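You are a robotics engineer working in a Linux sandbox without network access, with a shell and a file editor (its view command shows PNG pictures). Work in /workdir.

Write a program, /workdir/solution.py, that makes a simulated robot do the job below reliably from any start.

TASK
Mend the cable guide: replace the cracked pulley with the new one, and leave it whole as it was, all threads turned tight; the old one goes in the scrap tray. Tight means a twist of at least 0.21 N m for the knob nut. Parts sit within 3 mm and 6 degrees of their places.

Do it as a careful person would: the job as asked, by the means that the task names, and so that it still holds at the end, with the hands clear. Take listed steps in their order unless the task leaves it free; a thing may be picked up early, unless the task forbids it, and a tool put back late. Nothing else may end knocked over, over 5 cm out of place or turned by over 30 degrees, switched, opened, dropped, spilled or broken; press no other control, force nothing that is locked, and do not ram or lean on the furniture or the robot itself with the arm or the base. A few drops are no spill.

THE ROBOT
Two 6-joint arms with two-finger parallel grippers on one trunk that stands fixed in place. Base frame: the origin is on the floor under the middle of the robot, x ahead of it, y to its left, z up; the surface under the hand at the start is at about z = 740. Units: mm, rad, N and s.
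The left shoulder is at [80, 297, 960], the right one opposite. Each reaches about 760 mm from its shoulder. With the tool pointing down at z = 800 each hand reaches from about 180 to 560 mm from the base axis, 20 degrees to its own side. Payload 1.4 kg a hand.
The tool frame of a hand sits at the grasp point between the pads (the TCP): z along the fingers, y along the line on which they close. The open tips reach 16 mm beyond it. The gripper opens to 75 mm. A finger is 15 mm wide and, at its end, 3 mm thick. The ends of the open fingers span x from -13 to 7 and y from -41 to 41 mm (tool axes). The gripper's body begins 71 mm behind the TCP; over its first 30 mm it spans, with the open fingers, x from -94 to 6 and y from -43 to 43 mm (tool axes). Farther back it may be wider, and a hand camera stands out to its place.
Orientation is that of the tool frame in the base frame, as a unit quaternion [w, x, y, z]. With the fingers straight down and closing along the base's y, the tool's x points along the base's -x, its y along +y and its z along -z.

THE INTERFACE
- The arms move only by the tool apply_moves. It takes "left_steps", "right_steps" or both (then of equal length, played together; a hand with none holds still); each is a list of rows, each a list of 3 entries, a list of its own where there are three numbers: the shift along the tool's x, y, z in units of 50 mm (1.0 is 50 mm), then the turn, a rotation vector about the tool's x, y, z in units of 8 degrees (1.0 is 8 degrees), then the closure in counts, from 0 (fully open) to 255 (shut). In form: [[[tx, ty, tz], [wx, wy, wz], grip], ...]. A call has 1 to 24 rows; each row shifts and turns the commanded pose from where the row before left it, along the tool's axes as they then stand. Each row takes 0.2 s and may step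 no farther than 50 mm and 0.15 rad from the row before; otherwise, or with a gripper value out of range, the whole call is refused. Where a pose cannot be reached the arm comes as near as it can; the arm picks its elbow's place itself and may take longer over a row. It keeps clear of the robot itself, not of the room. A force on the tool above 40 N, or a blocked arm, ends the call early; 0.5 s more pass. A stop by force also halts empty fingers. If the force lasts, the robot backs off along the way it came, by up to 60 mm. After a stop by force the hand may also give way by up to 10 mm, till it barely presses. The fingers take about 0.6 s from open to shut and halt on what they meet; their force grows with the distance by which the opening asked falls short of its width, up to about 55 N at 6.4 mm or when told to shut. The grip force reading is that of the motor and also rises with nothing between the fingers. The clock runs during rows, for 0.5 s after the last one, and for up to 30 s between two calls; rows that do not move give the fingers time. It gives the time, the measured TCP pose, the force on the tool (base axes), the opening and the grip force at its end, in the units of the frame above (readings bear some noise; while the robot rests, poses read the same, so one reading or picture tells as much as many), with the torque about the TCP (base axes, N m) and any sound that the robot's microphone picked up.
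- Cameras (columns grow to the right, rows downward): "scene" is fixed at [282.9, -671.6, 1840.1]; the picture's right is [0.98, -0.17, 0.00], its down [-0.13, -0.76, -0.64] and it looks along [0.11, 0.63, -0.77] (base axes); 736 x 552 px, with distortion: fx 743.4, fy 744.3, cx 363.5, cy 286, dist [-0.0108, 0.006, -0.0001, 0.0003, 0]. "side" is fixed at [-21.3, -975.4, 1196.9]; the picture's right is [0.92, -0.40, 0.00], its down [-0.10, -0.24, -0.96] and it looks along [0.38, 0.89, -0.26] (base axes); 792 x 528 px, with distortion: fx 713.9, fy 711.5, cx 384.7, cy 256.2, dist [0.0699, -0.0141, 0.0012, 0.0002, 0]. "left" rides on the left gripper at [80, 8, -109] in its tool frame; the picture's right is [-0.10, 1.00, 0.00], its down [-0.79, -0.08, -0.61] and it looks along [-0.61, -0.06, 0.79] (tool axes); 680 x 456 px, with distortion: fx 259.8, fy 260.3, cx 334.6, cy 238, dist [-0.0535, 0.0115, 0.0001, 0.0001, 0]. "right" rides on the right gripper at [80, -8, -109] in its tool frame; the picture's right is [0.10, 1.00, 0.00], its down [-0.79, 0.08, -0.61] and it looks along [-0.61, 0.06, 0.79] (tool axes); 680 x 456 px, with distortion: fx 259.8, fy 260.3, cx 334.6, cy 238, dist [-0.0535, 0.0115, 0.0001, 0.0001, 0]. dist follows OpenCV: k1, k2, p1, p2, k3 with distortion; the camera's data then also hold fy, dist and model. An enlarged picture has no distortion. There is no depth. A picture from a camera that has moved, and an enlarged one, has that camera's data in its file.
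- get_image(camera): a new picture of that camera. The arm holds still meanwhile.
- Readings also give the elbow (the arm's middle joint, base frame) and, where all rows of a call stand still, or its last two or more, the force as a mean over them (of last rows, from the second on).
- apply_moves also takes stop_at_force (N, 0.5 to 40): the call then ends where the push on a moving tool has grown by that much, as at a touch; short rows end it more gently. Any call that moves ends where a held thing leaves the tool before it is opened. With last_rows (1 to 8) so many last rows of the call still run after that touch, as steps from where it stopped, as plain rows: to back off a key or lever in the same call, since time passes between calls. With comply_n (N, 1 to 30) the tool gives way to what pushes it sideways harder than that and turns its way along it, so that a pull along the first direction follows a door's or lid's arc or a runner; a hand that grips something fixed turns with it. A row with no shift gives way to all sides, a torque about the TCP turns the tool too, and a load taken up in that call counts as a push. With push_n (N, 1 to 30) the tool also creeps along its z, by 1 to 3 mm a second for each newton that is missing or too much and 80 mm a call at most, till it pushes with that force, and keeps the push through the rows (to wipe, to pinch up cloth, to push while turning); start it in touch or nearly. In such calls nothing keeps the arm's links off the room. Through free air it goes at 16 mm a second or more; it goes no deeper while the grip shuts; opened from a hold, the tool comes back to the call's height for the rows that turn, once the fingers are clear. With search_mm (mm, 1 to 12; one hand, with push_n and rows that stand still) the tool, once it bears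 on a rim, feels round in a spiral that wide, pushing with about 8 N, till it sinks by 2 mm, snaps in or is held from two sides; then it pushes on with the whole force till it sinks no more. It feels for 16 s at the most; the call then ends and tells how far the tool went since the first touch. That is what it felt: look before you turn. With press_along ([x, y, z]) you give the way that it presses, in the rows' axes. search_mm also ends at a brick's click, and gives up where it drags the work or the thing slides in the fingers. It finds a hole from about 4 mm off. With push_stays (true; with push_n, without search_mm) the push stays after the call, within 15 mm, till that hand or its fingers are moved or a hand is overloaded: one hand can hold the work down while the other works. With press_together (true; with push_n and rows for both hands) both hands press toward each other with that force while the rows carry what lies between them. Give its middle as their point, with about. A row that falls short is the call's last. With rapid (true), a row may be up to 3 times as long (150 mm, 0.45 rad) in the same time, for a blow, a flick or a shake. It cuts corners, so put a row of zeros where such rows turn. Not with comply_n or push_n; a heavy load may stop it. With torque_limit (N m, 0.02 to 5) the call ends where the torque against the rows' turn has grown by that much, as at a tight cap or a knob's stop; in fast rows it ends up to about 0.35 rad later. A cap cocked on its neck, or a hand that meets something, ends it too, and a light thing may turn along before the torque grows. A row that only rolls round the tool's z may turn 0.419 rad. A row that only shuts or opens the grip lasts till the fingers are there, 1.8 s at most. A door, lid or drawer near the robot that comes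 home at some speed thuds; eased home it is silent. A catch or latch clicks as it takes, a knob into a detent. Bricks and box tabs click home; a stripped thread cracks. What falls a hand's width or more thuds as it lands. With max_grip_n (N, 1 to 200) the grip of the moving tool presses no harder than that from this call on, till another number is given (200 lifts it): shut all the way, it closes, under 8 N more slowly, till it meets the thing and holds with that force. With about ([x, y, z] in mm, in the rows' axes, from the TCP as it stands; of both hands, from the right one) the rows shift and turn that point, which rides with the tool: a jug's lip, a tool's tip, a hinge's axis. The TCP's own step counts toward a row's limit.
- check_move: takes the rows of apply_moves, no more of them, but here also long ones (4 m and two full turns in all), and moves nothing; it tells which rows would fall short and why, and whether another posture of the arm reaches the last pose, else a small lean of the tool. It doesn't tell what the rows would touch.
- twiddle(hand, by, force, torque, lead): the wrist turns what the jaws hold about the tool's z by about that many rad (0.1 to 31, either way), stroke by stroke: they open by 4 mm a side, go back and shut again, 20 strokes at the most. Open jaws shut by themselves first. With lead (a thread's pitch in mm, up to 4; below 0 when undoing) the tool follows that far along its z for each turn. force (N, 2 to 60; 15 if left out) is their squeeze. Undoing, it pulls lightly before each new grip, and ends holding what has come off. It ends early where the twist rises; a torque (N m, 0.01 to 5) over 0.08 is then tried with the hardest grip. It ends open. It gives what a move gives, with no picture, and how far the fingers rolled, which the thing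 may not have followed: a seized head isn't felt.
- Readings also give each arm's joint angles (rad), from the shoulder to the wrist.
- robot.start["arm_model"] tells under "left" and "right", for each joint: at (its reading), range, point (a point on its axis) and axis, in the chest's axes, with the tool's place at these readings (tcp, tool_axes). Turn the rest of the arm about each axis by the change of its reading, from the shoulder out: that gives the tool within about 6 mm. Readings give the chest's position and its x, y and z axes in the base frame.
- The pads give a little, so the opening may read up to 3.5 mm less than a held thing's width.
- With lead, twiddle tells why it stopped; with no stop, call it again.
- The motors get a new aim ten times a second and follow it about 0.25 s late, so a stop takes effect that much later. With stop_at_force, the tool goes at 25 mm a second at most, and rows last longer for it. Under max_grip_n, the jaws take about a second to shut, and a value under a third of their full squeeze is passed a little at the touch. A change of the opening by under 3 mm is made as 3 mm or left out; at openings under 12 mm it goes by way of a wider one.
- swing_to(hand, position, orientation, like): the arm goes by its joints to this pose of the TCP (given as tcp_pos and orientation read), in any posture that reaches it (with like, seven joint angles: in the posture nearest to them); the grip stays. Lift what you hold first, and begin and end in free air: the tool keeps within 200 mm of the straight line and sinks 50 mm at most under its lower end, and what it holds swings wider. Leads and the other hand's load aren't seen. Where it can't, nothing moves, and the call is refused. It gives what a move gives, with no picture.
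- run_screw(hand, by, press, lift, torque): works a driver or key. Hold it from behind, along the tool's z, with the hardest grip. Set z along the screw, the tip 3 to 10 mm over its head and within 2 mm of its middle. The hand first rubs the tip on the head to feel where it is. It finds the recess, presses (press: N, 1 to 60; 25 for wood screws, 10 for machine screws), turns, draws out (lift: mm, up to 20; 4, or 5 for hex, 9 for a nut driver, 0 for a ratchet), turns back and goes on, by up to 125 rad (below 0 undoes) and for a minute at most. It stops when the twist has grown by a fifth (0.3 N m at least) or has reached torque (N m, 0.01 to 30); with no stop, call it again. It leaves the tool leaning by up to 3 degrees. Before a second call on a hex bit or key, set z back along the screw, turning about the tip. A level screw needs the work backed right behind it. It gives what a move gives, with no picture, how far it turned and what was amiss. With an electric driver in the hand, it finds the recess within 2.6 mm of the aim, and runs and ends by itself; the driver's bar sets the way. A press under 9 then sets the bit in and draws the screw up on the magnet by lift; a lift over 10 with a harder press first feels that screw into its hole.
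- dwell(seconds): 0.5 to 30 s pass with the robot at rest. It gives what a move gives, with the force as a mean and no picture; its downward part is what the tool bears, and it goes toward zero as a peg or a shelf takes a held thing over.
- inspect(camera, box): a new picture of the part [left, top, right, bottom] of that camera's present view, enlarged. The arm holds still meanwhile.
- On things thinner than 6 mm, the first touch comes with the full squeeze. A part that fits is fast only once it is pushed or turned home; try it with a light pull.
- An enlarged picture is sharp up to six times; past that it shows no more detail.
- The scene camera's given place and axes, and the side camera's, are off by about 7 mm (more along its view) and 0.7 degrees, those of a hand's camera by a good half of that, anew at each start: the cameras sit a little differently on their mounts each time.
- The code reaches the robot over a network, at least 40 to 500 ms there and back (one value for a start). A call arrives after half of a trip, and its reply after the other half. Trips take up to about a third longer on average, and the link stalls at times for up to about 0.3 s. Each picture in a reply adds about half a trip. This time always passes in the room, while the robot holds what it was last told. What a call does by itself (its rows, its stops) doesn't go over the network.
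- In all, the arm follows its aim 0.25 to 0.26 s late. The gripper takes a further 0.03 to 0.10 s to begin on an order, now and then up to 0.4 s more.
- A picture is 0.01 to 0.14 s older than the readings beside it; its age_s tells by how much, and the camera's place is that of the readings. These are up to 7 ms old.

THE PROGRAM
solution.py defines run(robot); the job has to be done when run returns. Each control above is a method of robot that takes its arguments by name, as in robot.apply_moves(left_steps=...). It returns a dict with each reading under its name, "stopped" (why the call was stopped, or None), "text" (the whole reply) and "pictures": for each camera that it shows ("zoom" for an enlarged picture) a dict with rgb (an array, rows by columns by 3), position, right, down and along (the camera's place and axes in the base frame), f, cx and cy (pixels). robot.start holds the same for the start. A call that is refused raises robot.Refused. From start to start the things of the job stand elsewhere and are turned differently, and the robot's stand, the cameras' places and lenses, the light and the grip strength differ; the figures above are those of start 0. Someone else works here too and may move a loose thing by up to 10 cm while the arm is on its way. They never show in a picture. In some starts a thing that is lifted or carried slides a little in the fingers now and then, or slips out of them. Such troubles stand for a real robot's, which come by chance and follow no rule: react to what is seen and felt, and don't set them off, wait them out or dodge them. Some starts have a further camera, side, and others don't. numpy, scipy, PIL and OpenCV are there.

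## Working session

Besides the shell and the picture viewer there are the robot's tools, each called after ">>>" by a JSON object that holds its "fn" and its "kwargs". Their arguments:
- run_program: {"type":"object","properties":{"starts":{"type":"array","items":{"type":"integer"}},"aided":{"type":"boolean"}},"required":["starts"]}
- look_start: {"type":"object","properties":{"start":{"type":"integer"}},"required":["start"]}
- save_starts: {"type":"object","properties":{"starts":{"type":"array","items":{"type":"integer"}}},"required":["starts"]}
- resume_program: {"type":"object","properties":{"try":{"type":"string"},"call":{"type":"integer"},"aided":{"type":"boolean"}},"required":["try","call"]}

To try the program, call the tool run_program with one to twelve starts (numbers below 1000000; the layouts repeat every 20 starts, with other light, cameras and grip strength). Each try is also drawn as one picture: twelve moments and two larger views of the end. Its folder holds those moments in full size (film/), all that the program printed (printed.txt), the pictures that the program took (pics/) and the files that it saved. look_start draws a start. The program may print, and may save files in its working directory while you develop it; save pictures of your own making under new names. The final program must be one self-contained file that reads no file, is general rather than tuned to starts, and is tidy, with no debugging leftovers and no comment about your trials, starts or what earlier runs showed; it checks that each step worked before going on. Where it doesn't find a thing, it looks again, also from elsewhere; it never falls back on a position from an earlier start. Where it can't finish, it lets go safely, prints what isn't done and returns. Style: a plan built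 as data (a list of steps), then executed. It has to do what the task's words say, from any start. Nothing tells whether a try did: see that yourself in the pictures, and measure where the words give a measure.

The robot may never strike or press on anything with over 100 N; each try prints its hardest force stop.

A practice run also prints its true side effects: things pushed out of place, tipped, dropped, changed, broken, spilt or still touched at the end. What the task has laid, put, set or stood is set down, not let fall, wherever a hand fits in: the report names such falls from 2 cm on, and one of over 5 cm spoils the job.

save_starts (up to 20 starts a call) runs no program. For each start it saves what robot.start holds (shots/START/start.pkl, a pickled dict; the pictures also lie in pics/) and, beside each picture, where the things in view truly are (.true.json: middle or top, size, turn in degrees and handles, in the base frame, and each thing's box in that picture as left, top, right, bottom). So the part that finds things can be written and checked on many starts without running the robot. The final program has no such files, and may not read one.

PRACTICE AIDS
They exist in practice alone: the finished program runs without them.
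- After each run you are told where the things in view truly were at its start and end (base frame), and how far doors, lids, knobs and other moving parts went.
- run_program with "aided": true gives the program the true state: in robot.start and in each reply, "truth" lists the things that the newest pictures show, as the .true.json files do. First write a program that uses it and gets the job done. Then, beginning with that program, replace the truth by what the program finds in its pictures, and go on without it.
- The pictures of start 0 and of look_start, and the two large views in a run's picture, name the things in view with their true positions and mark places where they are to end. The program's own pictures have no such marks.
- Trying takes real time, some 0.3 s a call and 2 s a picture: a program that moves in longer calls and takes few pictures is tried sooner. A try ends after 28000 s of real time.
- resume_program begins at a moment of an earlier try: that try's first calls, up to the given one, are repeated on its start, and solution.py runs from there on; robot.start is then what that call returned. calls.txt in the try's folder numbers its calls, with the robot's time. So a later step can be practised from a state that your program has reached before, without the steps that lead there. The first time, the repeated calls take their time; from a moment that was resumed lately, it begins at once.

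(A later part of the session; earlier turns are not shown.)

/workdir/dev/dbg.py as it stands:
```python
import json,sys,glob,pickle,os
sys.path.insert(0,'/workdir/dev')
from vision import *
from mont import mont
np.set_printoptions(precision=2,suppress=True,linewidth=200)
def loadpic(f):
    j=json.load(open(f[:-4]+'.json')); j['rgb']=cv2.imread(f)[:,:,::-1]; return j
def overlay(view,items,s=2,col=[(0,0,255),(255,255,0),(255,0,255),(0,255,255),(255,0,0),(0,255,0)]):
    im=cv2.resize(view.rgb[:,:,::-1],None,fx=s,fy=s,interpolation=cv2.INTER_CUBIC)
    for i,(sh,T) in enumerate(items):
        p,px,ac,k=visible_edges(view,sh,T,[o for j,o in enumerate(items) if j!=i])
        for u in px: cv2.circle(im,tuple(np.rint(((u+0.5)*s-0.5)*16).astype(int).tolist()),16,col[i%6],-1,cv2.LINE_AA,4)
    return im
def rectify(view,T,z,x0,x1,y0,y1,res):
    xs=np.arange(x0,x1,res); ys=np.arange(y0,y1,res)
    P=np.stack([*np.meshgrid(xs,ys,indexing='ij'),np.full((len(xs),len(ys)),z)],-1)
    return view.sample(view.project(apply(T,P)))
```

View /workdir/runs/014_start1/film.png

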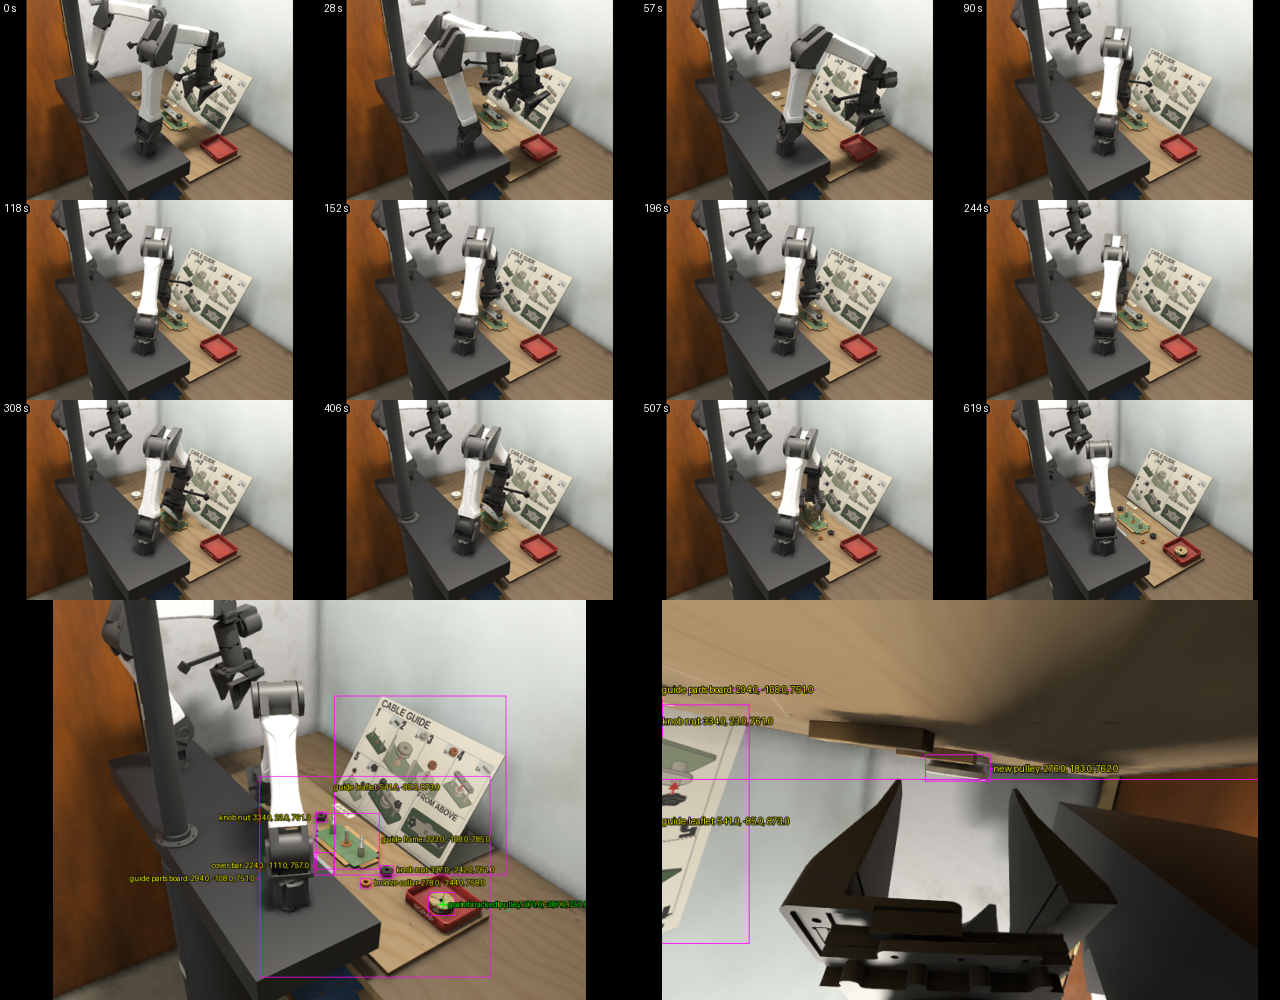

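```bash
cd /workdir/runs; for s in 0 4 9 12 14; do echo == $s; grep -e STEP -e TROUBLE -e '!!' -e '##' -e 'no frame' 014_start$s/log.txt | cut -c1-150 | awk '/STEP/{printf "%s:%s ",$4,$NF; next}{print ""; print}'; echo; done; echo; grep -v look 014_start15/log.txt | cut -c1-170 | head -24
```

```text
== 0
0:0 1:31 2:50 3:105 4:644 5:688 
 128  296   TROUBLE the fingers did not close on the right nut
6:1241 
 208    0   TROUBLE the left hand cannot get at the right nut
7:1306 8:1374 9:1475 10:1577 11:1830 12:1952 13:2113 14:2405 15:3305 16:3554 17:4164 
== 4
0:0 1:32 
  10    0   no frame 0.23 312
2:50 
  15    0   no frame 0.23 366
3:99 4:561 5:594 
 178    0   no frame 0.58 302
6:1125 7:1161 8:1228 9:1298 10:1409 
 269    0   TROUBLE the new pulley is not where it was
11:1722 12:1925 13:2301 14:2594 15:3429 16:3628 17:4043 
== 9
0:0 1:34 2:56 3:115 4:603 5:644 6:1186 7:1231 8:1312 9:1394 10:1505 11:1739 12:1893 
 537 1136   TROUBLE the cover bar does not go onto its peg
13:2651 14:2891 15:3568 16:3700 17:4134 
== 12
0:0 1:32 2:49 3:96 4:577 5:615 6:1084 7:1115 8:1173 9:1254 10:1344 11:1616 12:1739 13:2170 14:2256 15:2998 16:3129 17:3730 
== 14
0:0 1:35 2:86 3:106 4:555 5:591 6:1039 7:1079 8:1148 9:1217 10:1308 11:1514 12:1628 13:1923 
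 638 1082   TROUBLE the left nut does not go onto its peg
14:2694 15:3459 16:3556 17:4064 

   0    0 start 15
   0    0 STEP 0 find_guide wall 0
   0    0   guide [array([  0.88,  65.13, -32.56,   0.  ]), array([  0.81,  61.3 , -38.31,   0.  ]), array([  0.61,  21.07, -34.48,  -0.1 ])]
   1    4   (tray) [522.0, -315.0, 768.0] -90.0
   3    0   fingers 0.91 125 [ 4.8   0.03 -2.02 -0.    0.01 -0.  ]
   8    0 STEP 1 expB left nut wall 31
  11    0   fingers 0.91 118 [-0.63 -1.63  3.37  0.    0.   -0.  ]
  20    0   gauge left nut 0.74 93 [0.2 0.1 0.3] tilt 0.3 yaw -18
  25   60    undo 0 gap 27.6 tw 0.04 F [ 13.6 -11.3   1.6] 58.0 [482.0, 21.0, 808.0] 3.0 0 F [482.0, -35.0, 785.0] 0
  29   70    grip 7 0 gap 28.6 tw 0.11 F [-8.3  5.5 -0.5] 6.8 [482.0, 21.0, 808.0] 3.0 0 F [482.0, -35.0, 785.0] 0
  30   74    weak 0 gap 28.3 tw -0.21 F [-14.6   9.1   0.8] 5.0 [483.0, 21.0, 807.0] -90.0 0 F [482.0, -35.0, 785.0] 0
  31   75    open 0 gap 50.3 tw -0.01 F [-12.    6.7  -0.8] 0.0 [483.0, 21.0, 807.0] -90.0 0 F [482.0, -35.0, 785.0] 0
  35   83    undo 0 gap 27.6 tw 0.16 F [13.8 -9.4 -0.1] 59.2 [482.0, 21.0, 808.0] 4.0 0 F [482.0, -35.0, 785.0] 0
  40   94    grip 12 0 gap 28.4 tw 0.01 F [-2.2  1.7  0.1] 13.6 [483.0, 21.0, 808.0] 3.0 0 F [482.0, -35.0, 785.0] 0
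  41   98    weak 0 gap 28.6 tw -0.18 F [-7.7  4.   2.4] 9.9 [483.0, 21.0, 807.0] -96.0 0 F [482.0, -35.0, 785.0] 0
  42  100    open 0 gap 50.5 tw 0.03 F [-1.4  0.9 -0.3] 0.1 [483.0, 21.0, 807.0] -96.0 0 F [482.0, -35.0, 785.0] 0
  46  107    undo 0 gap 28.0 tw 0.12 F [ 5.7 -6.4 -0.5] 58.8 [483.0, 21.0, 808.0] -3.0 0 F [482.0, -35.0, 785.0] 0
  51  118    grip 18 0 gap 27.9 tw 0.03 F [10.1 -7.   2.4] 15.5 [483.0, 21.0, 808.0] -3.0 0 F [482.0, -35.0, 785.0] 0
  52  123   !! apply_moves stopped in row 14 (left hand): the held thing left the tool; the commanded pose is now the measured one
  52  123   TROUBLE the left arm was stopped: stopped in row 14 (left hand): the held thing left the tool; the commanded pose is now the measured one
  58    0   gauge left nut 0.72 93 [0.2 0.1 0.2] tilt 0.5 yaw -27
  64  144    undo 0 gap 28.1 tw 0.10 F [11.5 -9.5 -0.1] 58.9 [482.0, 21.0, 808.0] -7.0 0 F [482.0, -35.0, 785.0] 0
  68  154    grip 7 0 gap 28.1 tw 0.06 F [-0.6  0.2 -0.6] 6.8 [483.0, 21.0, 808.0] -7.0 0 F [482.0, -35.0, 785.0] 0
  69  158    weak 0 gap 28.3 tw -0.20 F [-15.6   8.5   0. ] 4.8 [483.0, 21.0, 807.0] -91.0 0 F [482.0, -35.0, 785.0] 0
```

```bash
cd /workdir/runs; awk '/STEP 10/{f=1} /STEP 14/{f=0} f' 014_start12/log.txt | cut -c1-150
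```

```text
 261    0 STEP 10 mount new pulley wall 1344
 265    0   locate new pulley 0.88 164 [475.9 488.2 748.8] tilt 16.2 like 0.98 (0.45, 0.36)
 267    0   locate new pulley 0.87 163 [475.8 489.1 748.9] tilt 16.2 like 0.98 (0.43, 0.36)
 272  571   at grasp [-8.6 -4.  -5.4]
 275    0   load new pulley 0.85 154 [12.6 -0.4 24.9] [-0.1 -0.3  0.7] [-0.6 -0.3  0.1] 50.2
 276    0   load new pulley 0.85 154 [12.6 -0.4 24.8] [-0.  -0.   0.1] [-0.1 -0.   0. ] 50.2
 276    0   held [ 7.7  4.6 11.1] 12.6
 276    0   carry [49. 49. 49. 45. 45. 45. 45. 49. 49. 53. 53. 53. 53. 49. 49. 53. 53. 46. 41. 45.]
 279    0   look 0.74 266 [-3.3  0.2 -0.3] [ 0.  -0.7  0.5] [1.  0.4 0.8]
 280    0   load new pulley 0.84 154 [12.7 -0.4 24.8] [-0.  0.  0.] [-0. -0.  0.] 50.2
 282  587   set down [ 2.6 -1.5 -1. ]
 285    0   locate new pulley 0.85 163 [327.1 264.  753.4] tilt 0.3 like 0.87 (-0.07, 0.35)
 288    0   look 0.74 287 [-0.6 -0.8 -0.7] [ 0.2 -0.5  0.1] [0.8 0.4 0.7]
 289    0   locate new pulley 0.83 163 [326.6 262.7 753.6] tilt 0.3 like 0.87 (-0.07, 0.36)
 291    0   look 0.77 218 [ 0.1  0.  -0.9] [ 0.  -0.3  0.3] [1.  0.4 0.7]
 292    0   locate new pulley 0.84 163 [326.7 262.7 753.2] tilt 0.1 like 0.69 (-0.3, 0.38)
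 294  604   at grasp [ 0.3 -0.1  0.4]
 297    0   load new pulley 0.83 142 [ 1.1  0.  18.2] [-0.  0.  0.] [ 0.1 -0.2  0. ] 50.8
 297    0   carry [34. 33. 37. 41. 48. 62. 76. 90. 97. 97. 97. 90. 81.]
 299    0   look 0.66 376 [ 1.1 -0.8  1.5] [-0.2  0.  -0.3] [0.2 0.2 0.3]
 301    0   look 0.66 382 [-0.4  0.2 -0.6] [ 0.1  0.2 -0.1] [0.2 0.2 0.2]
 302    0   load new pulley 0.72 142 [ 1.1 -0.  18.3] [-0.  -0.  -0.1] [0. 0. 0.] 50.8
 302    0   align [1.8 1.  0.5] [ 0.1 -0.   0.1]
 309    0   look 0.67 382 [-0.5  0.5 -0.4] [ 0.2  0.2 -0. ] [0.2 0.2 0.2]
 309    0   align [ 1.5 -0.5  0.7] [-0.3  0.1  0.1]
 313    0   look 0.66 382 [ 0.1 -0.2 -0.2] [ 0.   0.1 -0.1] [0.2 0.2 0.2]
 313    0   align [ 0.1 -0.   0.5] [-0.3  0.3  0.1]
 314  634   down 37.3 [-1.9  2.3 -1.5] [-1.8 -0.3  4.2]
 315  636   down 31.299999999999997 [-2.1  2.  -7.1] [ 1.2 -1.9  8.6]
 316    0   look 0.67 372 [ 0.4 -1.   1. ] [-0.1 -0.1 -0. ] [0.2 0.2 0.2]
 317    0   load new pulley 0.74 142 [ 1.1 -0.  18.3] [-0. -0. -0.] [-0.1  0.1 -0. ] 50.8
 317    0   on top 0.42263524309733214 [-1.8  2.6 -0.4]
 320    0   look 0.66 380 [-0.5 -0.1 -0.5] [-0.1  0.2 -0.1] [0.2 0.2 0.2]
 321    0   load new pulley 0.73 142 [ 1.1 -0.  18.3] [0. 0. 0.] [ 0. -0.  0.] 50.8
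 321    0   align [-1.2  2.   0.1] [0.1 0.2 0.3]
 326    0   look 0.68 379 [0.5 0.1 0.4] [-0.1  0.   0.1] [0.2 0.2 0.2]
 326    0   align [ 0.3 -0.8  0.1] [-0.5 -0.2 -0. ]
 331    0   look 0.67 379 [-0.2  0.8 -0.2] [0.2 0.1 0. ] [0.2 0.2 0.2]
 331    0   align [ 0.4 -0.8  0. ] [-0.4 -0.3 -0. ]
 338    0   look 0.68 377 [ 0.3 -0.2  0. ] [ 0.1 -0.1 -0. ] [0.2 0.2 0.2]
 338    0   align [-0.1 -0.2  0.2] [-0.3 -0.2 -0. ]
 339  666   down 37.3 [-0.   0.1 -0.1] [ 4.7 -2.5  0. ]
 340  668   down 31.299999999999997 [-0.2  0.  -0.6] [1. 0. 4.]
 341  672   down 0.0 [ 0.1  0.3 -0.8] [-0.4  0.5  5.1]
 344    0   look 0.68 557 [-0.1  0.7 -0.7] [0.  0.1 0. ] [0.2 0.2 0.2]
 345    0   gauge new pulley 0.88 128 [ 0.2 -0.  -0.1] tilt 0.2 yaw -0
 345    0 STEP 11 mount collar wall 1616
 348    0   look 0.77 315 [ 0.2 -0.1  0.2] [-0.1  0.1  0.2] [0.3 0.2 0.3]
 349    0   locate collar 0.84 135 [368.2 -12.  752.5] tilt 0.3 like 0.79 (-0.47, -0.52)
 351    0   look 0.71 253 [ 0.2 -0.1  0.9] [ 0.1 -0.1 -0. ] [0.4 0.2 0.3]
 352    0   locate collar 0.85 136 [367.4 -11.8 753. ] tilt 0.3 like 0.64 (-0.63, -0.57)
 357  696   at grasp [-1.2  0.5 -0.7]
 360    0   load collar 0.82 95 [ 1.9  0.  18.1] [ 0.5 -0.4  0.8] [-0.1 -0.3  0. ] 20.6
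 361    0   load collar 0.85 95 [ 2.   0.1 17.9] [-0.1  0.1  0.2] [ 0.1 -0.1 -0. ] 20.6
 361    0   held [ 0.1 -0.1  2. ] 10.9
 361    0   carry [33. 44. 58. 72. 86. 93. 97. 97. 93. 86. 81.]
 363    0   look 0.68 485 [ 1.   1.2 -0.8] [0.2 0.5 0.4] [0.2 0.2 0.2]
 365    0   look 0.68 482 [-0.9 -2.4  0.6] [ 0.2  0.1 -0.2] [0.2 0.2 0.2]
 366    0   load collar 0.75 96 [ 2.   0.  17.9] [-0. -0. -0.] [ 0.  0. -0.] 20.6
 366    0   align [1.5 1.3 1.3] [-0.  -0.5  0.2]
 372    0   look 0.68 484 [-0.3  0.3 -0.5] [ 0.1  0.2 -0.1] [0.2 0.2 0.2]
 372    0   align [ 0.  -0.1 -0.1] [-0.4 -0.3  0.1]
 373  717   down 19.299999999999997 [-0.6  0.3 -1. ] [ 4.7 -2.3  0.6]
 374  719   down 13.299999999999997 [-0.1  0.9 -1.8] [ 0.5 -0.6  4.8]
 375  722   down 0.0 [-0.6  0.1 -0.1] [ 0.4 -1.3  2.9]
 378    0   look 0.68 534 [0.2 0.2 0.1] [-0.1  0.2 -0.1] [0.2 0.2 0.2]
 379    0   gauge collar 0.80 90 [ 0.2 -0.3 -0. ] tilt 0.6 yaw 0
 379    0 STEP 12 mount cover bar wall 1739
 382    0   look 0.71 515 [0.5 0.4 0.6] [-0.2  0.1 -0.1] [0.2 0.2 0.3]
 383    0   locate cover bar 0.79 237 [327.3 128.  752.5] tilt 0.3 like 0.66 (-0.33, 0.43)
 385    0   look 0.68 412 [ 0.7  0.2 -0.5] [ 0.  -0.3  0. ] [0.2 0.2 0.3]
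 386    0   locate cover bar 0.80 238 [327.3 128.  752.9] tilt 0.4 like 0.70 (-0.28, 0.43)
 391  745   at grasp [-1.1  0.8 -0.9]
 394    0   load cover bar 0.72 216 [ 2.4 -0.1 18.4] [-0.1  0.3  0.6] [ 0.2  0.4 -0.2] 32.8
 395    0   load cover bar 0.73 216 [ 2.4 -0.2 18.5] [-0.  -0.1 -0.1] [-0.1  0.   0.1] 32.8
 395    0   held [ 0.1 -0.4  2.6] 11.3
 395    0   carry [34. 48. 62. 76. 90. 97. 97. 97.]
 397    0   look 0.69 221 [2.2 1.1 1. ] [-0.5  1.1 -0. ] [0.5 0.3 0.3]
 399    0   look 0.72 258 [-0.5 -1.8 -0.8] [ 0.   0.5 -0.1] [0.5 0.3 0.3]
 400    0   load cover bar 0.67 216 [ 2.4 -0.1 18.5] [ 0.  0. -0.] [ 0.1  0.3 -0.1] 32.8
 400    0   align [-0.2  2.4 -0.6] [0.2 0.1 0.1]
 407    0   look 0.73 239 [ 1.3  0.6 -0.7] [-0.2  1.4 -0. ] [0.7 0.4 0.3]
 407    0   align [ 1.5 -0.8  1.5] [-0.  -0.3  0. ]
 412    0   look 0.73 240 [ 2.8 -0.8 -0.3] [ 0.3  1.6 -0.1] [0.7 0.4 0.3]
 412    0   align [ 0.4 -0.4  1.5] [-0.  -0.4 -0. ]
 419    0   look 0.73 239 [ 3.4 -0.3 -0.2] [ 0.3  1.7 -0. ] [0.8 0.4 0.3]
 419    0   align [ 0.9 -1.7  1. ] [-0.4 -0.8  0. ]
 424    0   look 0.73 241 [ 0.4 -0.2  0.1] [-0.3  1.  -0.1] [0.7 0.4 0.3]
 424    0   align [ 1.3 -0.2  0.2] [-0.2  0.1  0.2]
 428  793   down 25.0 [-2.7  1.  -1.2] [-0.7 -1.2  3. ]
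 429  795   down 19.0 [-4.8  2.9 -6.3] [3.1 0.9 7.6]
 430    0   look 0.73 240 [ 2.   0.5 -0.1] [0.1 0.8 0.1] [0.6 0.4 0.3]
 431    0   load cover bar 0.68 216 [ 2.4 -0.2 18.5] [-0.1  0.  -0. ] [0.2 0.2 0. ] 32.8
 431    0   on top -1.684531265212513 [-4.6  1.7  1.7]
 434    0   look 0.73 238 [ 0.9  0.  -0.5] [ 0.2  1.3 -0.1] [0.7 0.4 0.3]
 435    0   load cover bar 0.68 215 [ 2.4 -0.2 18.4] [0.  0.  0.1] [ 0.1  0.1 -0. ] 32.8
 435    0   align [ 0.4 -1.9  2.3] [-0.3 -0.5 -0.2]
 442    0   look 0.73 253 [-0.2 -1.1  0.3] [ 0.  0. -0.] [0.5 0.3 0.3]
 442    0   align [1.  0.8 1.2] [ 0.3 -0.1 -0. ]
 446    0   look 0.72 241 [ 1.1  0.7 -0.1] [ 0.1  0.7 -0. ] [0.7 0.4 0.3]
 446    0   align [-0.2 -0.9  0.6] [-0.1  0.  -0.1]
 453    0   look 0.72 247 [-0.4 -0.3 -0.2] [-0.2  0.4  0.1] [0.6 0.4 0.3]
 453    0   align [ 1.5 -0.5  0.3] [-0.  -0.3  0.1]
 458    0   look 0.72 250 [ 0.2 -0.1 -0.1] [-0.2 -0.2  0. ] [0.6 0.4 0.3]
 458    0   align [ 0.5 -0.2  0.1] [ 0.1 -0.1 -0. ]
 464  838   down 25.0 [-3.1  1.2 -3. ] [-0.3  0.1  2.8]
 465  840   down 19.0 [-3.7  2.5 -5.7] [-1.8  2.   4.9]
 466    0   look 0.73 242 [ 1.3 -0.1  0.7] [ 0.2  0.3 -0. ] [0.6 0.4 0.3]
 467    0   load cover bar 0.69 216 [ 2.5 -0.2 18.4] [-0.   0.1  0. ] [0.  0.2 0. ] 32.8
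 467    0   on top -1.4963721719607292 [-3.6  1.9  1.5]
 470    0   look 0.71 262 [-0.8  0.8 -0.1] [ 0.  -0.6  0.1] [0.5 0.3 0.3]
 471    0   load cover bar 0.66 216 [ 1.7 -0.3 19.1] [-0.2 -0.9 -0.6] [-0.1 -0.4  0.1] 32.8
 471    0   align [-0.1  1.4 -0.7] [ 0.2  0.9 -0.2]
 478    0   look 0.72 253 [-0.4  0.2 -0.4] [-0.   0.  -0.1] [0.5 0.3 0.3]
 478    0   align [ 1.1 -1.  -0.4] [-0.5  0.   0. ]
 485    0   look 0.73 244 [ 0.6 -0.4 -0.2] [-0.1  0.5  0. ] [0.7 0.4 0.3]
 485    0   align [ 0.7 -1.9  1.7] [-0.3  0.  -0.1]
 491    0   look 0.71 253 [-0.4  0.2  0. ] [ 0.2 -0.1  0.1] [0.5 0.3 0.3]
 491    0   align [ 1.3 -0.8  0.5] [-0.  -0.1  0.1]
 493    0   look 0.73 256 [ 0.6 -0.1 -0.2] [-0.1  0.1 -0.1] [0.5 0.3 0.3]
 493    0   align [-0.   0.   0.4] [0.2 0.  0.1]
 494  874   down 25.0 [-1.7  3.3 -0.8] [0.3 0.8 2.3]
 495  876   down 19.0 [-3.3  4.5 -5.5] [ 0.1 -0.8  5.2]
 496    0   look 0.72 261 [-1.  -0.   0.1] [ 0.  -0.4 -0. ] [0.4 0.3 0.3]
 497    0   load cover bar 0.64 217 [ 1.7 -0.3 19.2] [ 0.  -0.  -0.1] [ 0.1 -0.2 -0. ] 32.8
 497    0   on top -1.8661882686066065 [-2.4  4.3  1.9]
 500    0   look 0.73 252 [ 0.7 -0.5  0.5] [-0.  -0.1  0.1] [0.6 0.3 0.3]
 501    0   load cover bar 0.64 216 [ 2.4 -0.2 18.5] [0.2 0.8 0.6] [ 0.1  0.2 -0.2] 32.8
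 501    0   align [ 0.6 -0.3 -0.9] [-0.2 -0.2  0.2]
 508    0   look 0.74 244 [-0.1  0.7 -0.4] [ 0.1  0.4 -0. ] [0.6 0.4 0.3]
 508    0   align [ 0.3 -0.3 -0.7] [-0.1 -0.1  0.1]
 509  892   down 25.0 [-1.4  1.5 -0.3] [ 0.5 -0.6  3.2]
 510  894   down 19.0 [-2.3  2.1 -5.6] [ 2.3 -0.6  7.1]
 511    0   look 0.72 244 [ 1.3 -0.7  0.7] [ 0.1  0.3 -0.1] [0.6 0.4 0.3]
 512    0   load cover bar 0.68 216 [ 2.5 -0.2 18.3] [-0.   0.1  0.1] [0.1 0.3 0.1] 32.8
 512    0   on top -1.6263386517214258 [-2.   1.9  1.6]
 515    0   look 0.73 258 [-0.9  0.3 -0.7] [-0.  -0.4  0. ] [0.5 0.3 0.3]
 516    0   load cover bar 0.66 216 [ 2.5 -0.2 18.4] [ 0. -0. -0.] [-0.   0.3 -0. ] 32.8
 516    0   align [0.4 1.2 0.2] [0.2 0.  0.2]
 523    0   look 0.73 240 [ 0.1  0.5 -0.1] [-0.3  0.5  0. ] [0.7 0.4 0.3]
 523    0   align [ 2.8 -1.5 -0. ] [-0.4 -0.5 -0. ]
 525    0   look 0.71 254 [ 0.5 -0.5 -0.1] [0.1 0.1 0. ] [0.5 0.3 0.3]
 525    0   align [ 0.2  0.3 -0.1] [-0.1  0.1 -0.1]
 526  912   down 25.0 [-2.2  0.4  0.3] [-1.5 -0.1  2.7]
 527  914   down 19.0 [-2.3  1.4 -1.1] [0.7 0.7 2.7]
 528  917   down 0.0 [-1.6  1.1  0.5] [-1.2  1.   3.4]
 531    0   look 0.66 360 [-2.1  0.9  0.4] [ 0.1 -1.3  0.1] [0.2 0.2 0.2]
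 532    0   gauge cover bar 0.73 155 [ 0.4 -0.7 -0.7] tilt 0.2 yaw -0
 532    0 STEP 13 mount left nut wall 2170
 535    0   look 0.68 352 [0.5 0.8 1. ] [-0.1 -0.7  0.4] [0.2 0.2 0.3]
 536    0   locate left nut 0.69 111 [450.1 252.1 753.7] tilt 0.7 like 0.80 (-1.15, 0.36)
 538    0   look 0.68 285 [-0.3 -1.9 -0.2] [ 0.2 -0.1 -0.2] [0.2 0.2 0.2]
 539    0   locate left nut 0.76 112 [450.  252.1 753.6] tilt 0.6 like 0.61 (-1.37, 0.34)
 544  944   at grasp [-1.8  0.2 -1.1]
 547    0   load left nut 0.78 94 [ 3.7  0.2 21. ] [0.1 0.1 0.4] [ -1.2   0.  -71.4] 27.8
 548    0   load left nut 0.80 94 [ 3.7  0.2 20.9] [-0.  0.  0.] [ 0.1 -0.1 -0. ] 27.8
 548    0   held [-1.   0.7  5.3] 11.1
 548    0   carry [48. 62. 76. 90. 97. 97. 97.]
 550    0   look 0.67 320 [-0.7  0.1 -0.4] [-0.1  0.3 -0.2] [0.3 0.2 0.3]
 552    0   look 0.68 319 [0.5 0.1 0.5] [-0.1 -0.4  0. ] [0.3 0.2 0.3]
 553    0   load left nut 0.81 94 [ 3.8  0.1 20.9] [-0.1 -0.   0. ] [-0.1  0.1 -0.1] 27.8
 553    0   align [-0.2  0.  -1.1] [ 0.2  0.1 -0. ]
 554  960   down 17.0 [ 1.  -0.   0.5] [1.3 0.9 4.1]
 555  962   down 11.0 [ 0.1 -0.2 -0.5] [ 0.3 -0.2  3.5]
 556  964   down 7.5 [-0.  -0.1 -0.6] [-1.7  0.8  4.5]
 559    0   look 0.69 300 [-0.9  1.1 -0.5] [0.  0.2 0.1] [0.3 0.3 0.3]
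 560    0   gauge left nut 0.77 112 [-0.1  0.2  7.8] tilt 0.5 yaw -26
```

```bash
cd /workdir/runs; echo == 0; awk '$1>=118 && $1<=135 || $1>=196 && $1<=216' 014_start0/log.txt | cut -c1-170; echo == 4;  awk '$1>=8 && $1<=22 || $1>=262 && $1<=290' 014_start4/log.txt | cut -c1-200; echo == 14; awk '/STEP 13/{f=1} /STEP 14/{f=0} f' 014_start14/log.txt | grep -v -e look | cut -c1-150 | head -70
```

```text
== 0
 118    0   locate left nut 0.68 111 [505.2 239.6 755. ] tilt 0.1 like 0.85 (-0.94, 0.3)
 118    0 STEP 5 unscrew right nut wall 688
 122    0   look 0.78 249 [-1.5 -0.   0.1] [ 0.4  0.1 -0.2] [0.2 0.2 0.2]
 123    0   gauge right nut 0.72 112 [0.3 0.  0.4] tilt 0.7 yaw -18
 125    0   look 0.77 246 [1.5 0.7 1.2] [ 0.2 -0.1 -0.1] [0.2 0.2 0.2]
 128  296   TROUBLE the fingers did not close on the right nut
 133    0   look 0.76 249 [-1.9 -1.6 -2.1] [-0.1 -0.2  0.7] [0.2 0.2 0.2]
 134    0   gauge right nut 0.71 111 [0.1 0.1 0.6] tilt 0.4 yaw -19
 199  467   stroke 11 run 8.6 28.5 [0.06 0.1  0.11] [481.0, 59.0, 815.0] 164.0 0 F [482.0, 115.0, 785.0] 0
 201  470   pull [-0.8 -0.2 -0.3] [-1.4  2.2 -4.9] [482.0, 59.0, 820.0] 164.0 0 F [482.0, 115.0, 785.0] 0
 202    0   look 0.74 262 [ 0.6  2.3 -2.1] [0.1 0.4 0.4] [0.3 0.2 0.4]
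 203    0   gauge right nut 0.76 97 [ 0.1 -0.5 13.2] tilt 0.1 yaw 20
 205    0   load right nut 0.76 96 [ 1.7  0.1 20.8] [-1.  -2.9  0.4] [  0.4  -0.4 -52.1] 28.2
 205    0 STEP 6 set_aside right nut wall 1241
 205    0   carry [97. 97. 97. 97. 97. 97. 97. 93. 93. 86. 81. 74. 60. 46. 41. 37. 37. 37. 39.]
 207    0   look 0.75 123 [-3.6 -0.7 -0. ] [ 0.   0.3 -0.5] [0.4 0.2 0.3]
 208    0   load right nut 0.81 96 [ 2.   0.  20.5] [-0.3  0.1  0.2] [ 0.   0.1 -0.1] 28.2
 208    0   TROUBLE the left hand cannot get at the right nut
 211    0   look 0.74 152 [-0.7  0.9 -1.5] [0.2 0.3 0. ] [0.4 0.2 0.2]
 212    0   load right nut 0.81 96 [ 2.   0.  20.4] [-0.1  0.1  0.1] [0.1 0.  0.1] 28.2
 214  498   set down [-1.2  0.3  1.6]
== 4
   8    0   look 0.78 364 [-0.2 -0.2 -0.4] [-0.3 -0.3 -0.2] [0.3 0.3 0.2]
   8    0 STEP 1 find new pulley wall 32
  10    0   no frame 0.23 312
  11    0   sight new pulley [(0.79, array([468., 332.]), (0.61, 0.42)), (0.52, array([472., 334.]), (0.51, 0.4)), (0.46, array([458., 331.]), (0.4, 0.37)), (0.45, array([463., 329.]), (0.53, 0.4))]
  13    0   locate new pulley 0.77 163 [459.9 330.4 761.6] tilt 1.0 like 0.98 (0.17, 0.37)
  13    0 STEP 2 search_tray wall 50
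  15    0   no frame 0.23 366
  16    0   tray [[   0.31   13.81 -136.35   -1.57]]
  19    0   fingers 0.92 123 [-0.37 -0.14 -2.27  0.    0.01 -0.  ]
  20    0   look 0.87 356 [-5.9 -6.  -1.9] [ 0.4 -0.6  4.7] [0.4 0.4 0.3]
  22    0   look 0.84 364 [ 1.1 -2.9  0.1] [ 0.1 -0.4 -0.3] [0.3 0.3 0.3]
 262  550   set down [-1.1 -0.8 -1.5]
 265    0   locate cracked pulley 0.78 160 [ 428.1 -227.7  757.7] tilt 0.3 like 0.92 (-0.48, -0.02)
 265    0 STEP 10 mount new pulley wall 1409
 269    0   locate new pulley 0.12 166 [471.1 339.4 761.6] tilt 4.8 like 0.09 (-0.96, 0.07)
 269    0   TROUBLE the new pulley is not where it was
 273    0   look 0.70 426 [ 0.5 -1.6  1.7] [ 0.2 -0.3 -0.2] [0.3 0.3 0.5]
 274    0   sight new pulley [(0.77, array([440., 329.]), (0.66, 0.44)), (0.49, array([435., 331.]), (0.53, 0.4)), (0.4, array([440., 335.]), (0.45, 0.38)), (0.37, array([438., 324.]), (0.54, 0.39))]
 276    0   locate new pulley 0.80 163 [439.2 329.7 754.5] tilt 0.4 like 0.91 (0.01, 0.38)
 279    0   locate new pulley 0.83 163 [439.4 329.9 755.2] tilt 0.5 like 0.97 (0.16, 0.38)
 281    0   locate new pulley 0.85 163 [439.7 330.7 755.6] tilt 0.5 like 0.91 (0.01, 0.38)
 286  592   at grasp [-0.9 -0.2 -0.3]
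 289    0   load new pulley 0.80 144 [ 2.8 -0.  18.1] [ 0.1 -0.   0.8] [-0. -0. -0.] 50.8
 290    0   load new pulley 0.80 144 [ 2.8  0.  18. ] [-0.1  0.   0.1] [-0.  0.  0.] 50.8
 290    0   held [ 0.9 -0.   2.2] 11.7
 290    0   carry [33. 33. 33. 33. 33. 33. 33. 42. 49. 49. 62. 76. 90. 97. 97. 97. 97. 97. 97. 90.]
== 14
 449    0 STEP 13 mount left nut wall 1923
 453    0   locate left nut 0.65 112 [390.2  53.3 752.8] tilt 0.8 like 0.88 (-1.05, 0.41)
 456    0   locate left nut 0.74 113 [390.2  53.5 752.3] tilt 0.9 like 0.81 (-1.15, 0.41)
 459  839   at grasp [ 0.1 -0.2 -0.4]
 462    0   load left nut 0.81 97 [ 3.4  0.2 20.7] [-0.9 -0.9  0.1] [ 0.1 -0.1 -0.1] 28.1
 463    0   load left nut 0.82 97 [ 3.5  0.2 20.6] [-0.1 -0.1  0.1] [-0.   0.  -0.1] 28.1
 463    0   held [-1.1 -0.   4.9] 11.0
 463    0   carry [48. 62. 76. 90. 97. 97. 97.]
 468    0   load left nut 0.74 98 [ 3.7  0.1 20.3] [-0.1 -0.2  0.2] [-0.3 -0.  -0.2] 28.1
 468    0   align [ 0.2 -1.3 -1.3] [0.2 0.6 0.3]
 470    0   align [-0.6 -0.2 -0.4] [-0.3  0.3  0.1]
 477    0   align [-0.7 -0.3 -1. ] [-0.3  0.3 -0.1]
 482    0   align [-0.7 -0.2 -1. ] [-0.3  0.3 -0.1]
 486    0   align [-0.5  0.1 -1.3] [-0.3  0.2  0.1]
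 487  876   down 17.0 [-2.1 -1.4 -4.5] [-2.7 -4.   3. ]
 488  879   down 11.0 [-2.8 -1.8 -6.2] [ 0.1 -0.5  5.5]
 490    0   load left nut 0.73 98 [ 3.7  0.1 20.3] [-0. -0.  0.] [-0.1  0.1  0. ] 28.1
 490    0   on top -0.3412784624720189 [-3.5 -2.7  0.3]
 494    0   load left nut 0.76 98 [ 3.9  0.  20.1] [-0.1 -0.2  0.1] [-0.2 -0.  -0.3] 28.1
 494    0   align [-0.4  0.3 -0.6] [0.1 0.1 0.3]
 495  888   down 17.0 [-1.3 -0.9 -2.7] [1.1 0.5 2.9]
 496  891   down 11.0 [-2.5 -1.9 -6.4] [-3.4 -3.   6.6]
 498    0   load left nut 0.73 99 [ 3.9  0.  20.1] [-0.  0.  0.] [0.  0.1 0. ] 28.1
 498    0   on top -0.23351696894462748 [-3.  -2.   0.2]
 502    0   load left nut 0.73 99 [ 3.9  0.  20.1] [ 0. -0. -0.] [  0.2   0.1 -71.9] 28.1
 502    0   align [-0.1  0.8 -0.9] [-0.2  0.1 72.1]
 507    0   align [ 0.4 -1.2  0.2] [-0.6  0.8  0.2]
 513    0   align [-0.5 -1.1 -0.9] [-0.1 -0.4 -0.2]
 516    0   align [-0.3 -1.  -1. ] [-0.  -0.4  0. ]
 523    0   align [-0.8  0.3  0.1] [ 0.2 -0.2  0.2]
 525  931   down 17.0 [-1.5 -0.7 -0.7] [6.4 4.3 3.7]
 526  933   down 11.0 [-1.6 -1.  -6.9] [2.4 1.7 7.7]
 528    0   load left nut 0.76 99 [ 4.  -0.  19.9] [ 0.1 -0.1  0.2] [-0.1 -0.3  0.1] 28.1
 528    0   on top 0.5488973599896099 [-1.5 -1.5 -0.5]
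 532    0   load left nut 0.74 99 [ 4.1 -0.  19.9] [ 0.  -0.1  0. ] [-0.  -0.1  0. ] 28.1
 532    0   align [0.8 0.  1.6] [ 0.1  0.1 -0. ]
 539    0   align [ 0.5 -0.4 -0.8] [0.1 0.1 0.2]
 543    0   align [-1.2 -1.1 -0.9] [-0.1  0.4  0.1]
 550    0   align [ 0.9  0.2 -1.1] [ 0.1 -0.1  0.2]
 553    0   align [-1.  -1.  -1.1] [-0.1  0.4  0.1]
 558  976   down 17.0 [ 0.8  2.2 -0.9] [-1.  -3.6  3.4]
 559  978   down 11.0 [ 0.5  2.1 -6.5] [1.9 0.6 7.5]
 561    0   load left nut 0.75 99 [ 4.1 -0.1 19.8] [ 0.1 -0.   0.1] [ 0.  -0.2 -0.3] 28.1
 561    0   on top 0.28230608155774917 [-0.8  1.9 -0.3]
 565    0   load left nut 0.76 99 [ 4.2 -0.1 19.8] [0.1 0.  0. ] [-0.  0. -0.] 28.1
 565    0   align [-2.5  0.7 -0.8] [-0.3  0.3  0.6]
 572    0   align [ 1.1 -3.1 -0.7] [-0.4  0.1 -0.3]
 575    0   align [-0.  -0.9 -0.8] [ 0.2  0.4 -0. ]
 578    0   align [-0.4  0.  -1. ] [0.4 0.5 0.1]
 579 1004   down 17.0 [ 2.7 -0.3 -1.2] [-1.9  0.3  4.1]
 580 1006   down 11.0 [ 2.5 -0.3 -6.8] [-0.7  0.6  7.8]
 582    0   load left nut 0.74 99 [ 4.2 -0.1 19.7] [ 0.  -0.1  0.1] [-0.1 -0.1 -0. ] 28.1
 582    0   on top 0.40163265169314855 [ 2.1 -0.4 -0.4]
 586    0   load left nut 0.76 99 [ 4.3 -0.1 19.6] [ 0.1 -0.1  0.1] [-0.1  0.1  0.1] 28.1
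 586    0   align [-0.1  0.3  0.3] [ 0.1 -0.2  0.1]
 587 1015   down 17.0 [-2. -0. -3.] [4.2 2.  2.4]
 588 1017   down 11.0 [-1.8 -0.3 -8.2] [4.5 1.6 9.2]
 590    0   load left nut 0.75 99 [ 4.2 -0.1 19.7] [-0.1  0.  -0.1] [ 0.1 -0.1 -0.1] 28.1
 590    0   on top 0.5348049670351429 [-1.9 -0.2 -0.5]
 594    0   load left nut 0.76 99 [ 4.3 -0.1 19.6] [ 0.1 -0.   0. ] [-0.   0.1 -0. ] 28.1
 594    0   align [0.2 0.7 1.2] [ 0.1 -0.1  0.1]
 601    0   align [-0.8 -1.  -0.8] [-0.1 -0.   0. ]
 604    0   align [-0.  -0.3 -0.8] [ 0.  -0.1  0. ]
 605 1037   down 17.0 [-1.2 -0.8 -1.2] [-0.8 -0.3  6.2]
 606 1039   down 11.0 [-1.2 -1.2 -6.9] [5.4 1.9 9.6]
 608    0   load left nut 0.75 99 [ 4.2 -0.1 19.7] [-0.1  0.  -0. ] [-0.1 -0.   0. ] 28.1
 608    0   on top 0.44361552087593736 [-1.7 -2.1 -0.4]
 612    0   load left nut 0.75 99 [ 4.2 -0.1 19.7] [ 0. -0. -0.] [-0.  -0.  -0.1] 28.1
 612    0   align [0.6 0.1 1.6] [0.1 0.1 0.3]
 616    0   align [-0.6 -0.7 -1.3] [-0.   0.2  0.1]
```

```bash
cd /workdir; python3 dev/ov.py 014_start12 397 412 419 458 265 014_start4 10 15 178 014_start0 111; awk '/STEP 14/{f=1} /STEP 15/{f=0} f' runs/014_start12/log.txt | grep -v look | cut -c1-150
```

```text
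 560    0 STEP 14 tighten left nut wall 2256
 564    0   gauge left nut 0.81 111 [-0.1 -0.2  7.8] tilt 0.5 yaw -26
 568  986   stroke 0 rise 7.8 28.4 [ 0.   -0.04 -0.14] [432.0, 171.0, 814.0] 60.0 0 F [432.0, 115.0, 785.0] 0
 573  999   stroke 1 rise 7.1 28.4 [ 0.05 -0.05 -0.12] [431.0, 171.0, 813.0] -141.0 0 F [431.0, 115.0, 785.0] 0
 577 1010   stroke 2 rise 6.4 28.1 [ 0.06  0.2  -0.1 ] [431.0, 171.0, 813.0] 18.0 0 F [431.0, 115.0, 785.0] 0
 581    0   gauge left nut 0.81 112 [ 0.  -0.2  5.6] tilt 0.3 yaw 18
 583 1024   stroke 3 rise 5.6 28.4 [ 0.01  0.08 -0.08] [431.0, 171.0, 812.0] 176.0 0 F [431.0, 115.0, 785.0] 0
 587 1035   stroke 4 rise 4.9 28.7 [ 0.03 -0.03 -0.08] [431.0, 171.0, 811.0] -25.0 0 F [431.0, 115.0, 785.0] 0
 591 1047   stroke 5 rise 4.2 28.1 [ 0.01  0.15 -0.12] [431.0, 171.0, 811.0] 136.0 0 F [431.0, 115.0, 785.0] 0
 595    0   gauge left nut 0.78 114 [-0.1 -0.1  3.2] tilt 0.5 yaw -8
 597 1060   stroke 6 rise 3.2 28.4 [ 0.06 -0.06 -0.12] [431.0, 171.0, 810.0] -66.0 0 F [431.0, 115.0, 785.0] 0
 601 1071   stroke 7 rise 2.5 28.4 [-0.01 -0.01 -0.12] [431.0, 171.0, 809.0] 92.0 0 F [431.0, 115.0, 785.0] 0
 605    0   gauge left nut 0.81 112 [ 0.1 -0.1  1.8] tilt 0.1 yaw -52
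 607 1084   stroke 8 rise 1.8 28.4 [ 0.09 -0.06 -0.13] [431.0, 171.0, 808.0] -107.0 0 F [431.0, 115.0, 785.0] 0
 611    0   gauge left nut 0.76 112 [ 0.1 -0.2  1.3] tilt 0.2 yaw -35
 613 1094   twist 77 0.16 27.8 [-3.1  0.7  0.5] [431.0, 171.0, 808.0] -111.0 0 F [431.0, 115.0, 785.0] 0
 614 1096   twist 63 -0.03 27.8 [ 7.4 -2.2 -1.3] [431.0, 171.0, 808.0] -126.0 0 F [431.0, 115.0, 785.0] 0
 615 1097   twist 49 -0.06 27.8 [10.4 -3.4 -0.7] [431.0, 171.0, 808.0] -140.0 0 F [431.0, 115.0, 785.0] 0
 616 1099   twist 35 -0.07 27.5 [ 9.  -3.2 -0.3] [431.0, 171.0, 808.0] -154.0 0 F [431.0, 115.0, 785.0] 0
 617 1101   twist 21 -0.08 27.5 [ 9.3 -3.  -0.2] [431.0, 171.0, 808.0] -168.0 0 F [431.0, 115.0, 786.0] 0
 618 1103   twist 7 0.04 27.8 [ 9.  -2.  -1.2] [431.0, 172.0, 808.0] 178.0 0 F [431.0, 116.0, 785.0] 0
 619 1105   twist -7 0.05 27.8 [ 8.8 -3.7 -1.1] [431.0, 172.0, 808.0] 163.0 0 F [431.0, 116.0, 785.0] 0
 620 1107   twist -21 0.05 27.8 [10.3 -3.9  0.1] [431.0, 172.0, 808.0] 150.0 0 F [431.0, 116.0, 785.0] 0
 621 1109   twist -35 0.07 27.8 [ 9.2 -0.8 -1.1] [431.0, 172.0, 808.0] 135.0 0 F [431.0, 116.0, 785.0] 0
 622 1111   twist -49 0.01 27.8 [-0.2  0.2  0.2] [431.0, 172.0, 808.0] 121.0 0 F [431.0, 116.0, 785.0] 0
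 623 1113   twist -63 0.08 27.5 [-6.2  2.2 -2.2] [431.0, 172.0, 808.0] 107.0 0 F [431.0, 116.0, 785.0] 0
 624 1115   twist -77 0.05 27.5 [-6.8  3.5  0.1] [431.0, 172.0, 808.0] 93.0 0 F [431.0, 116.0, 785.0] 0
 625 1117   twist -91 -0.00 27.5 [-4.5  3.9 -3.2] [431.0, 172.0, 808.0] 79.0 0 F [431.0, 116.0, 786.0] 0
 626 1119   twist -105 0.12 27.5 [-4.4  2.7  0.5] [431.0, 172.0, 808.0] 65.0 0 F [431.0, 116.0, 785.0] 0
 627 1121   twist -119 -0.00 27.5 [-2.9  1.5 -3. ] [431.0, 172.0, 808.0] 51.0 0 F [431.0, 116.0, 786.0] 0
 627 1121   stroke 9 rise 1.3 27.5 [-0.07  0.18 -0.03] [431.0, 172.0, 808.0] 51.0 0 F [431.0, 116.0, 786.0] 0
 631    0   gauge left nut 0.78 112 [-0.1 -0.2  1. ] tilt 0.4 yaw -21
 633 1130   twist 77 0.05 28.4 [10.2 -4.9 -1.4] [431.0, 172.0, 808.0] 47.0 0 F [431.0, 116.0, 785.0] 0
 634 1132   twist 63 -0.05 28.1 [10.3 -4.8 -0.6] [431.0, 172.0, 808.0] 32.0 0 F [431.0, 116.0, 785.0] 0
 635 1134   twist 49 -0.00 28.1 [ 8.2 -3.2 -0.9] [431.0, 172.0, 808.0] 18.0 0 F [431.0, 116.0, 785.0] 0
 636 1136   twist 35 -0.07 28.1 [ 9.9 -3.4 -0.5] [431.0, 172.0, 808.0] 4.0 0 F [431.0, 116.0, 785.0] 0
 637 1138   twist 21 -0.15 28.1 [10.6 -4.1 -0.2] [431.0, 172.0, 808.0] -10.0 0 F [431.0, 116.0, 785.0] 0
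 638 1140   twist 7 -0.02 28.4 [10.5 -3.  -0.7] [431.0, 172.0, 808.0] -24.0 0 F [431.0, 116.0, 785.0] 0
 639 1142   twist -7 -0.05 28.1 [ 9.9 -3.8 -0.2] [431.0, 172.0, 807.0] -38.0 0 F [431.0, 116.0, 785.0] 0
 640 1144   twist -21 -0.05 28.1 [ 6.3 -1.9  2.8] [431.0, 172.0, 807.0] -52.0 0 F [431.0, 116.0, 785.0] 0
 641 1146   twist -35 -0.01 28.1 [ 4.3 -0.8  1.8] [431.0, 172.0, 807.0] -66.0 0 F [431.0, 116.0, 785.0] 0
 642 1148   twist -49 -0.06 28.1 [ 2.3 -0.5  1.8] [431.0, 172.0, 807.0] -80.0 0 F [431.0, 116.0, 785.0] 0
 643 1150   twist -63 0.11 28.1 [-2.5  0.3 -0.6] [431.0, 172.0, 807.0] -93.0 0 F [431.0, 116.0, 785.0] 0
 644 1152   twist -77 0.14 28.1 [-7.6  3.4 -0.4] [431.0, 172.0, 807.0] -106.0 0 F [431.0, 116.0, 785.0] 0
 645 1154   twist -91 0.47 28.1 [-5.   1.7  0.4] [432.0, 171.0, 807.0] -119.0 0 F [432.0, 115.0, 785.0] 0
 646 1156   twist -95 0.53 28.1 [-5.2  2.3  1.1] [432.0, 171.0, 807.0] -122.0 0 F [432.0, 115.0, 785.0] 0
 646 1156   stroke 10 rise 1.0 28.1 [-0.12  0.19  0.5 ] [432.0, 171.0, 807.0] -122.0 0 F [432.0, 115.0, 785.0] 0
 650    0   gauge left nut 0.78 95 [0.1 0.4 0.3] tilt 0.5 yaw 22Traceback (most recent call last):
  File "/workdir/dev/ov.py", line 25, in <module>
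    r=[r for r in R if r['n']==int(n)][0]
      ~~~~~~~~~~~~~~~~~~~~~~~~~~~~~~~~^^^
IndexError: list index out of range
```

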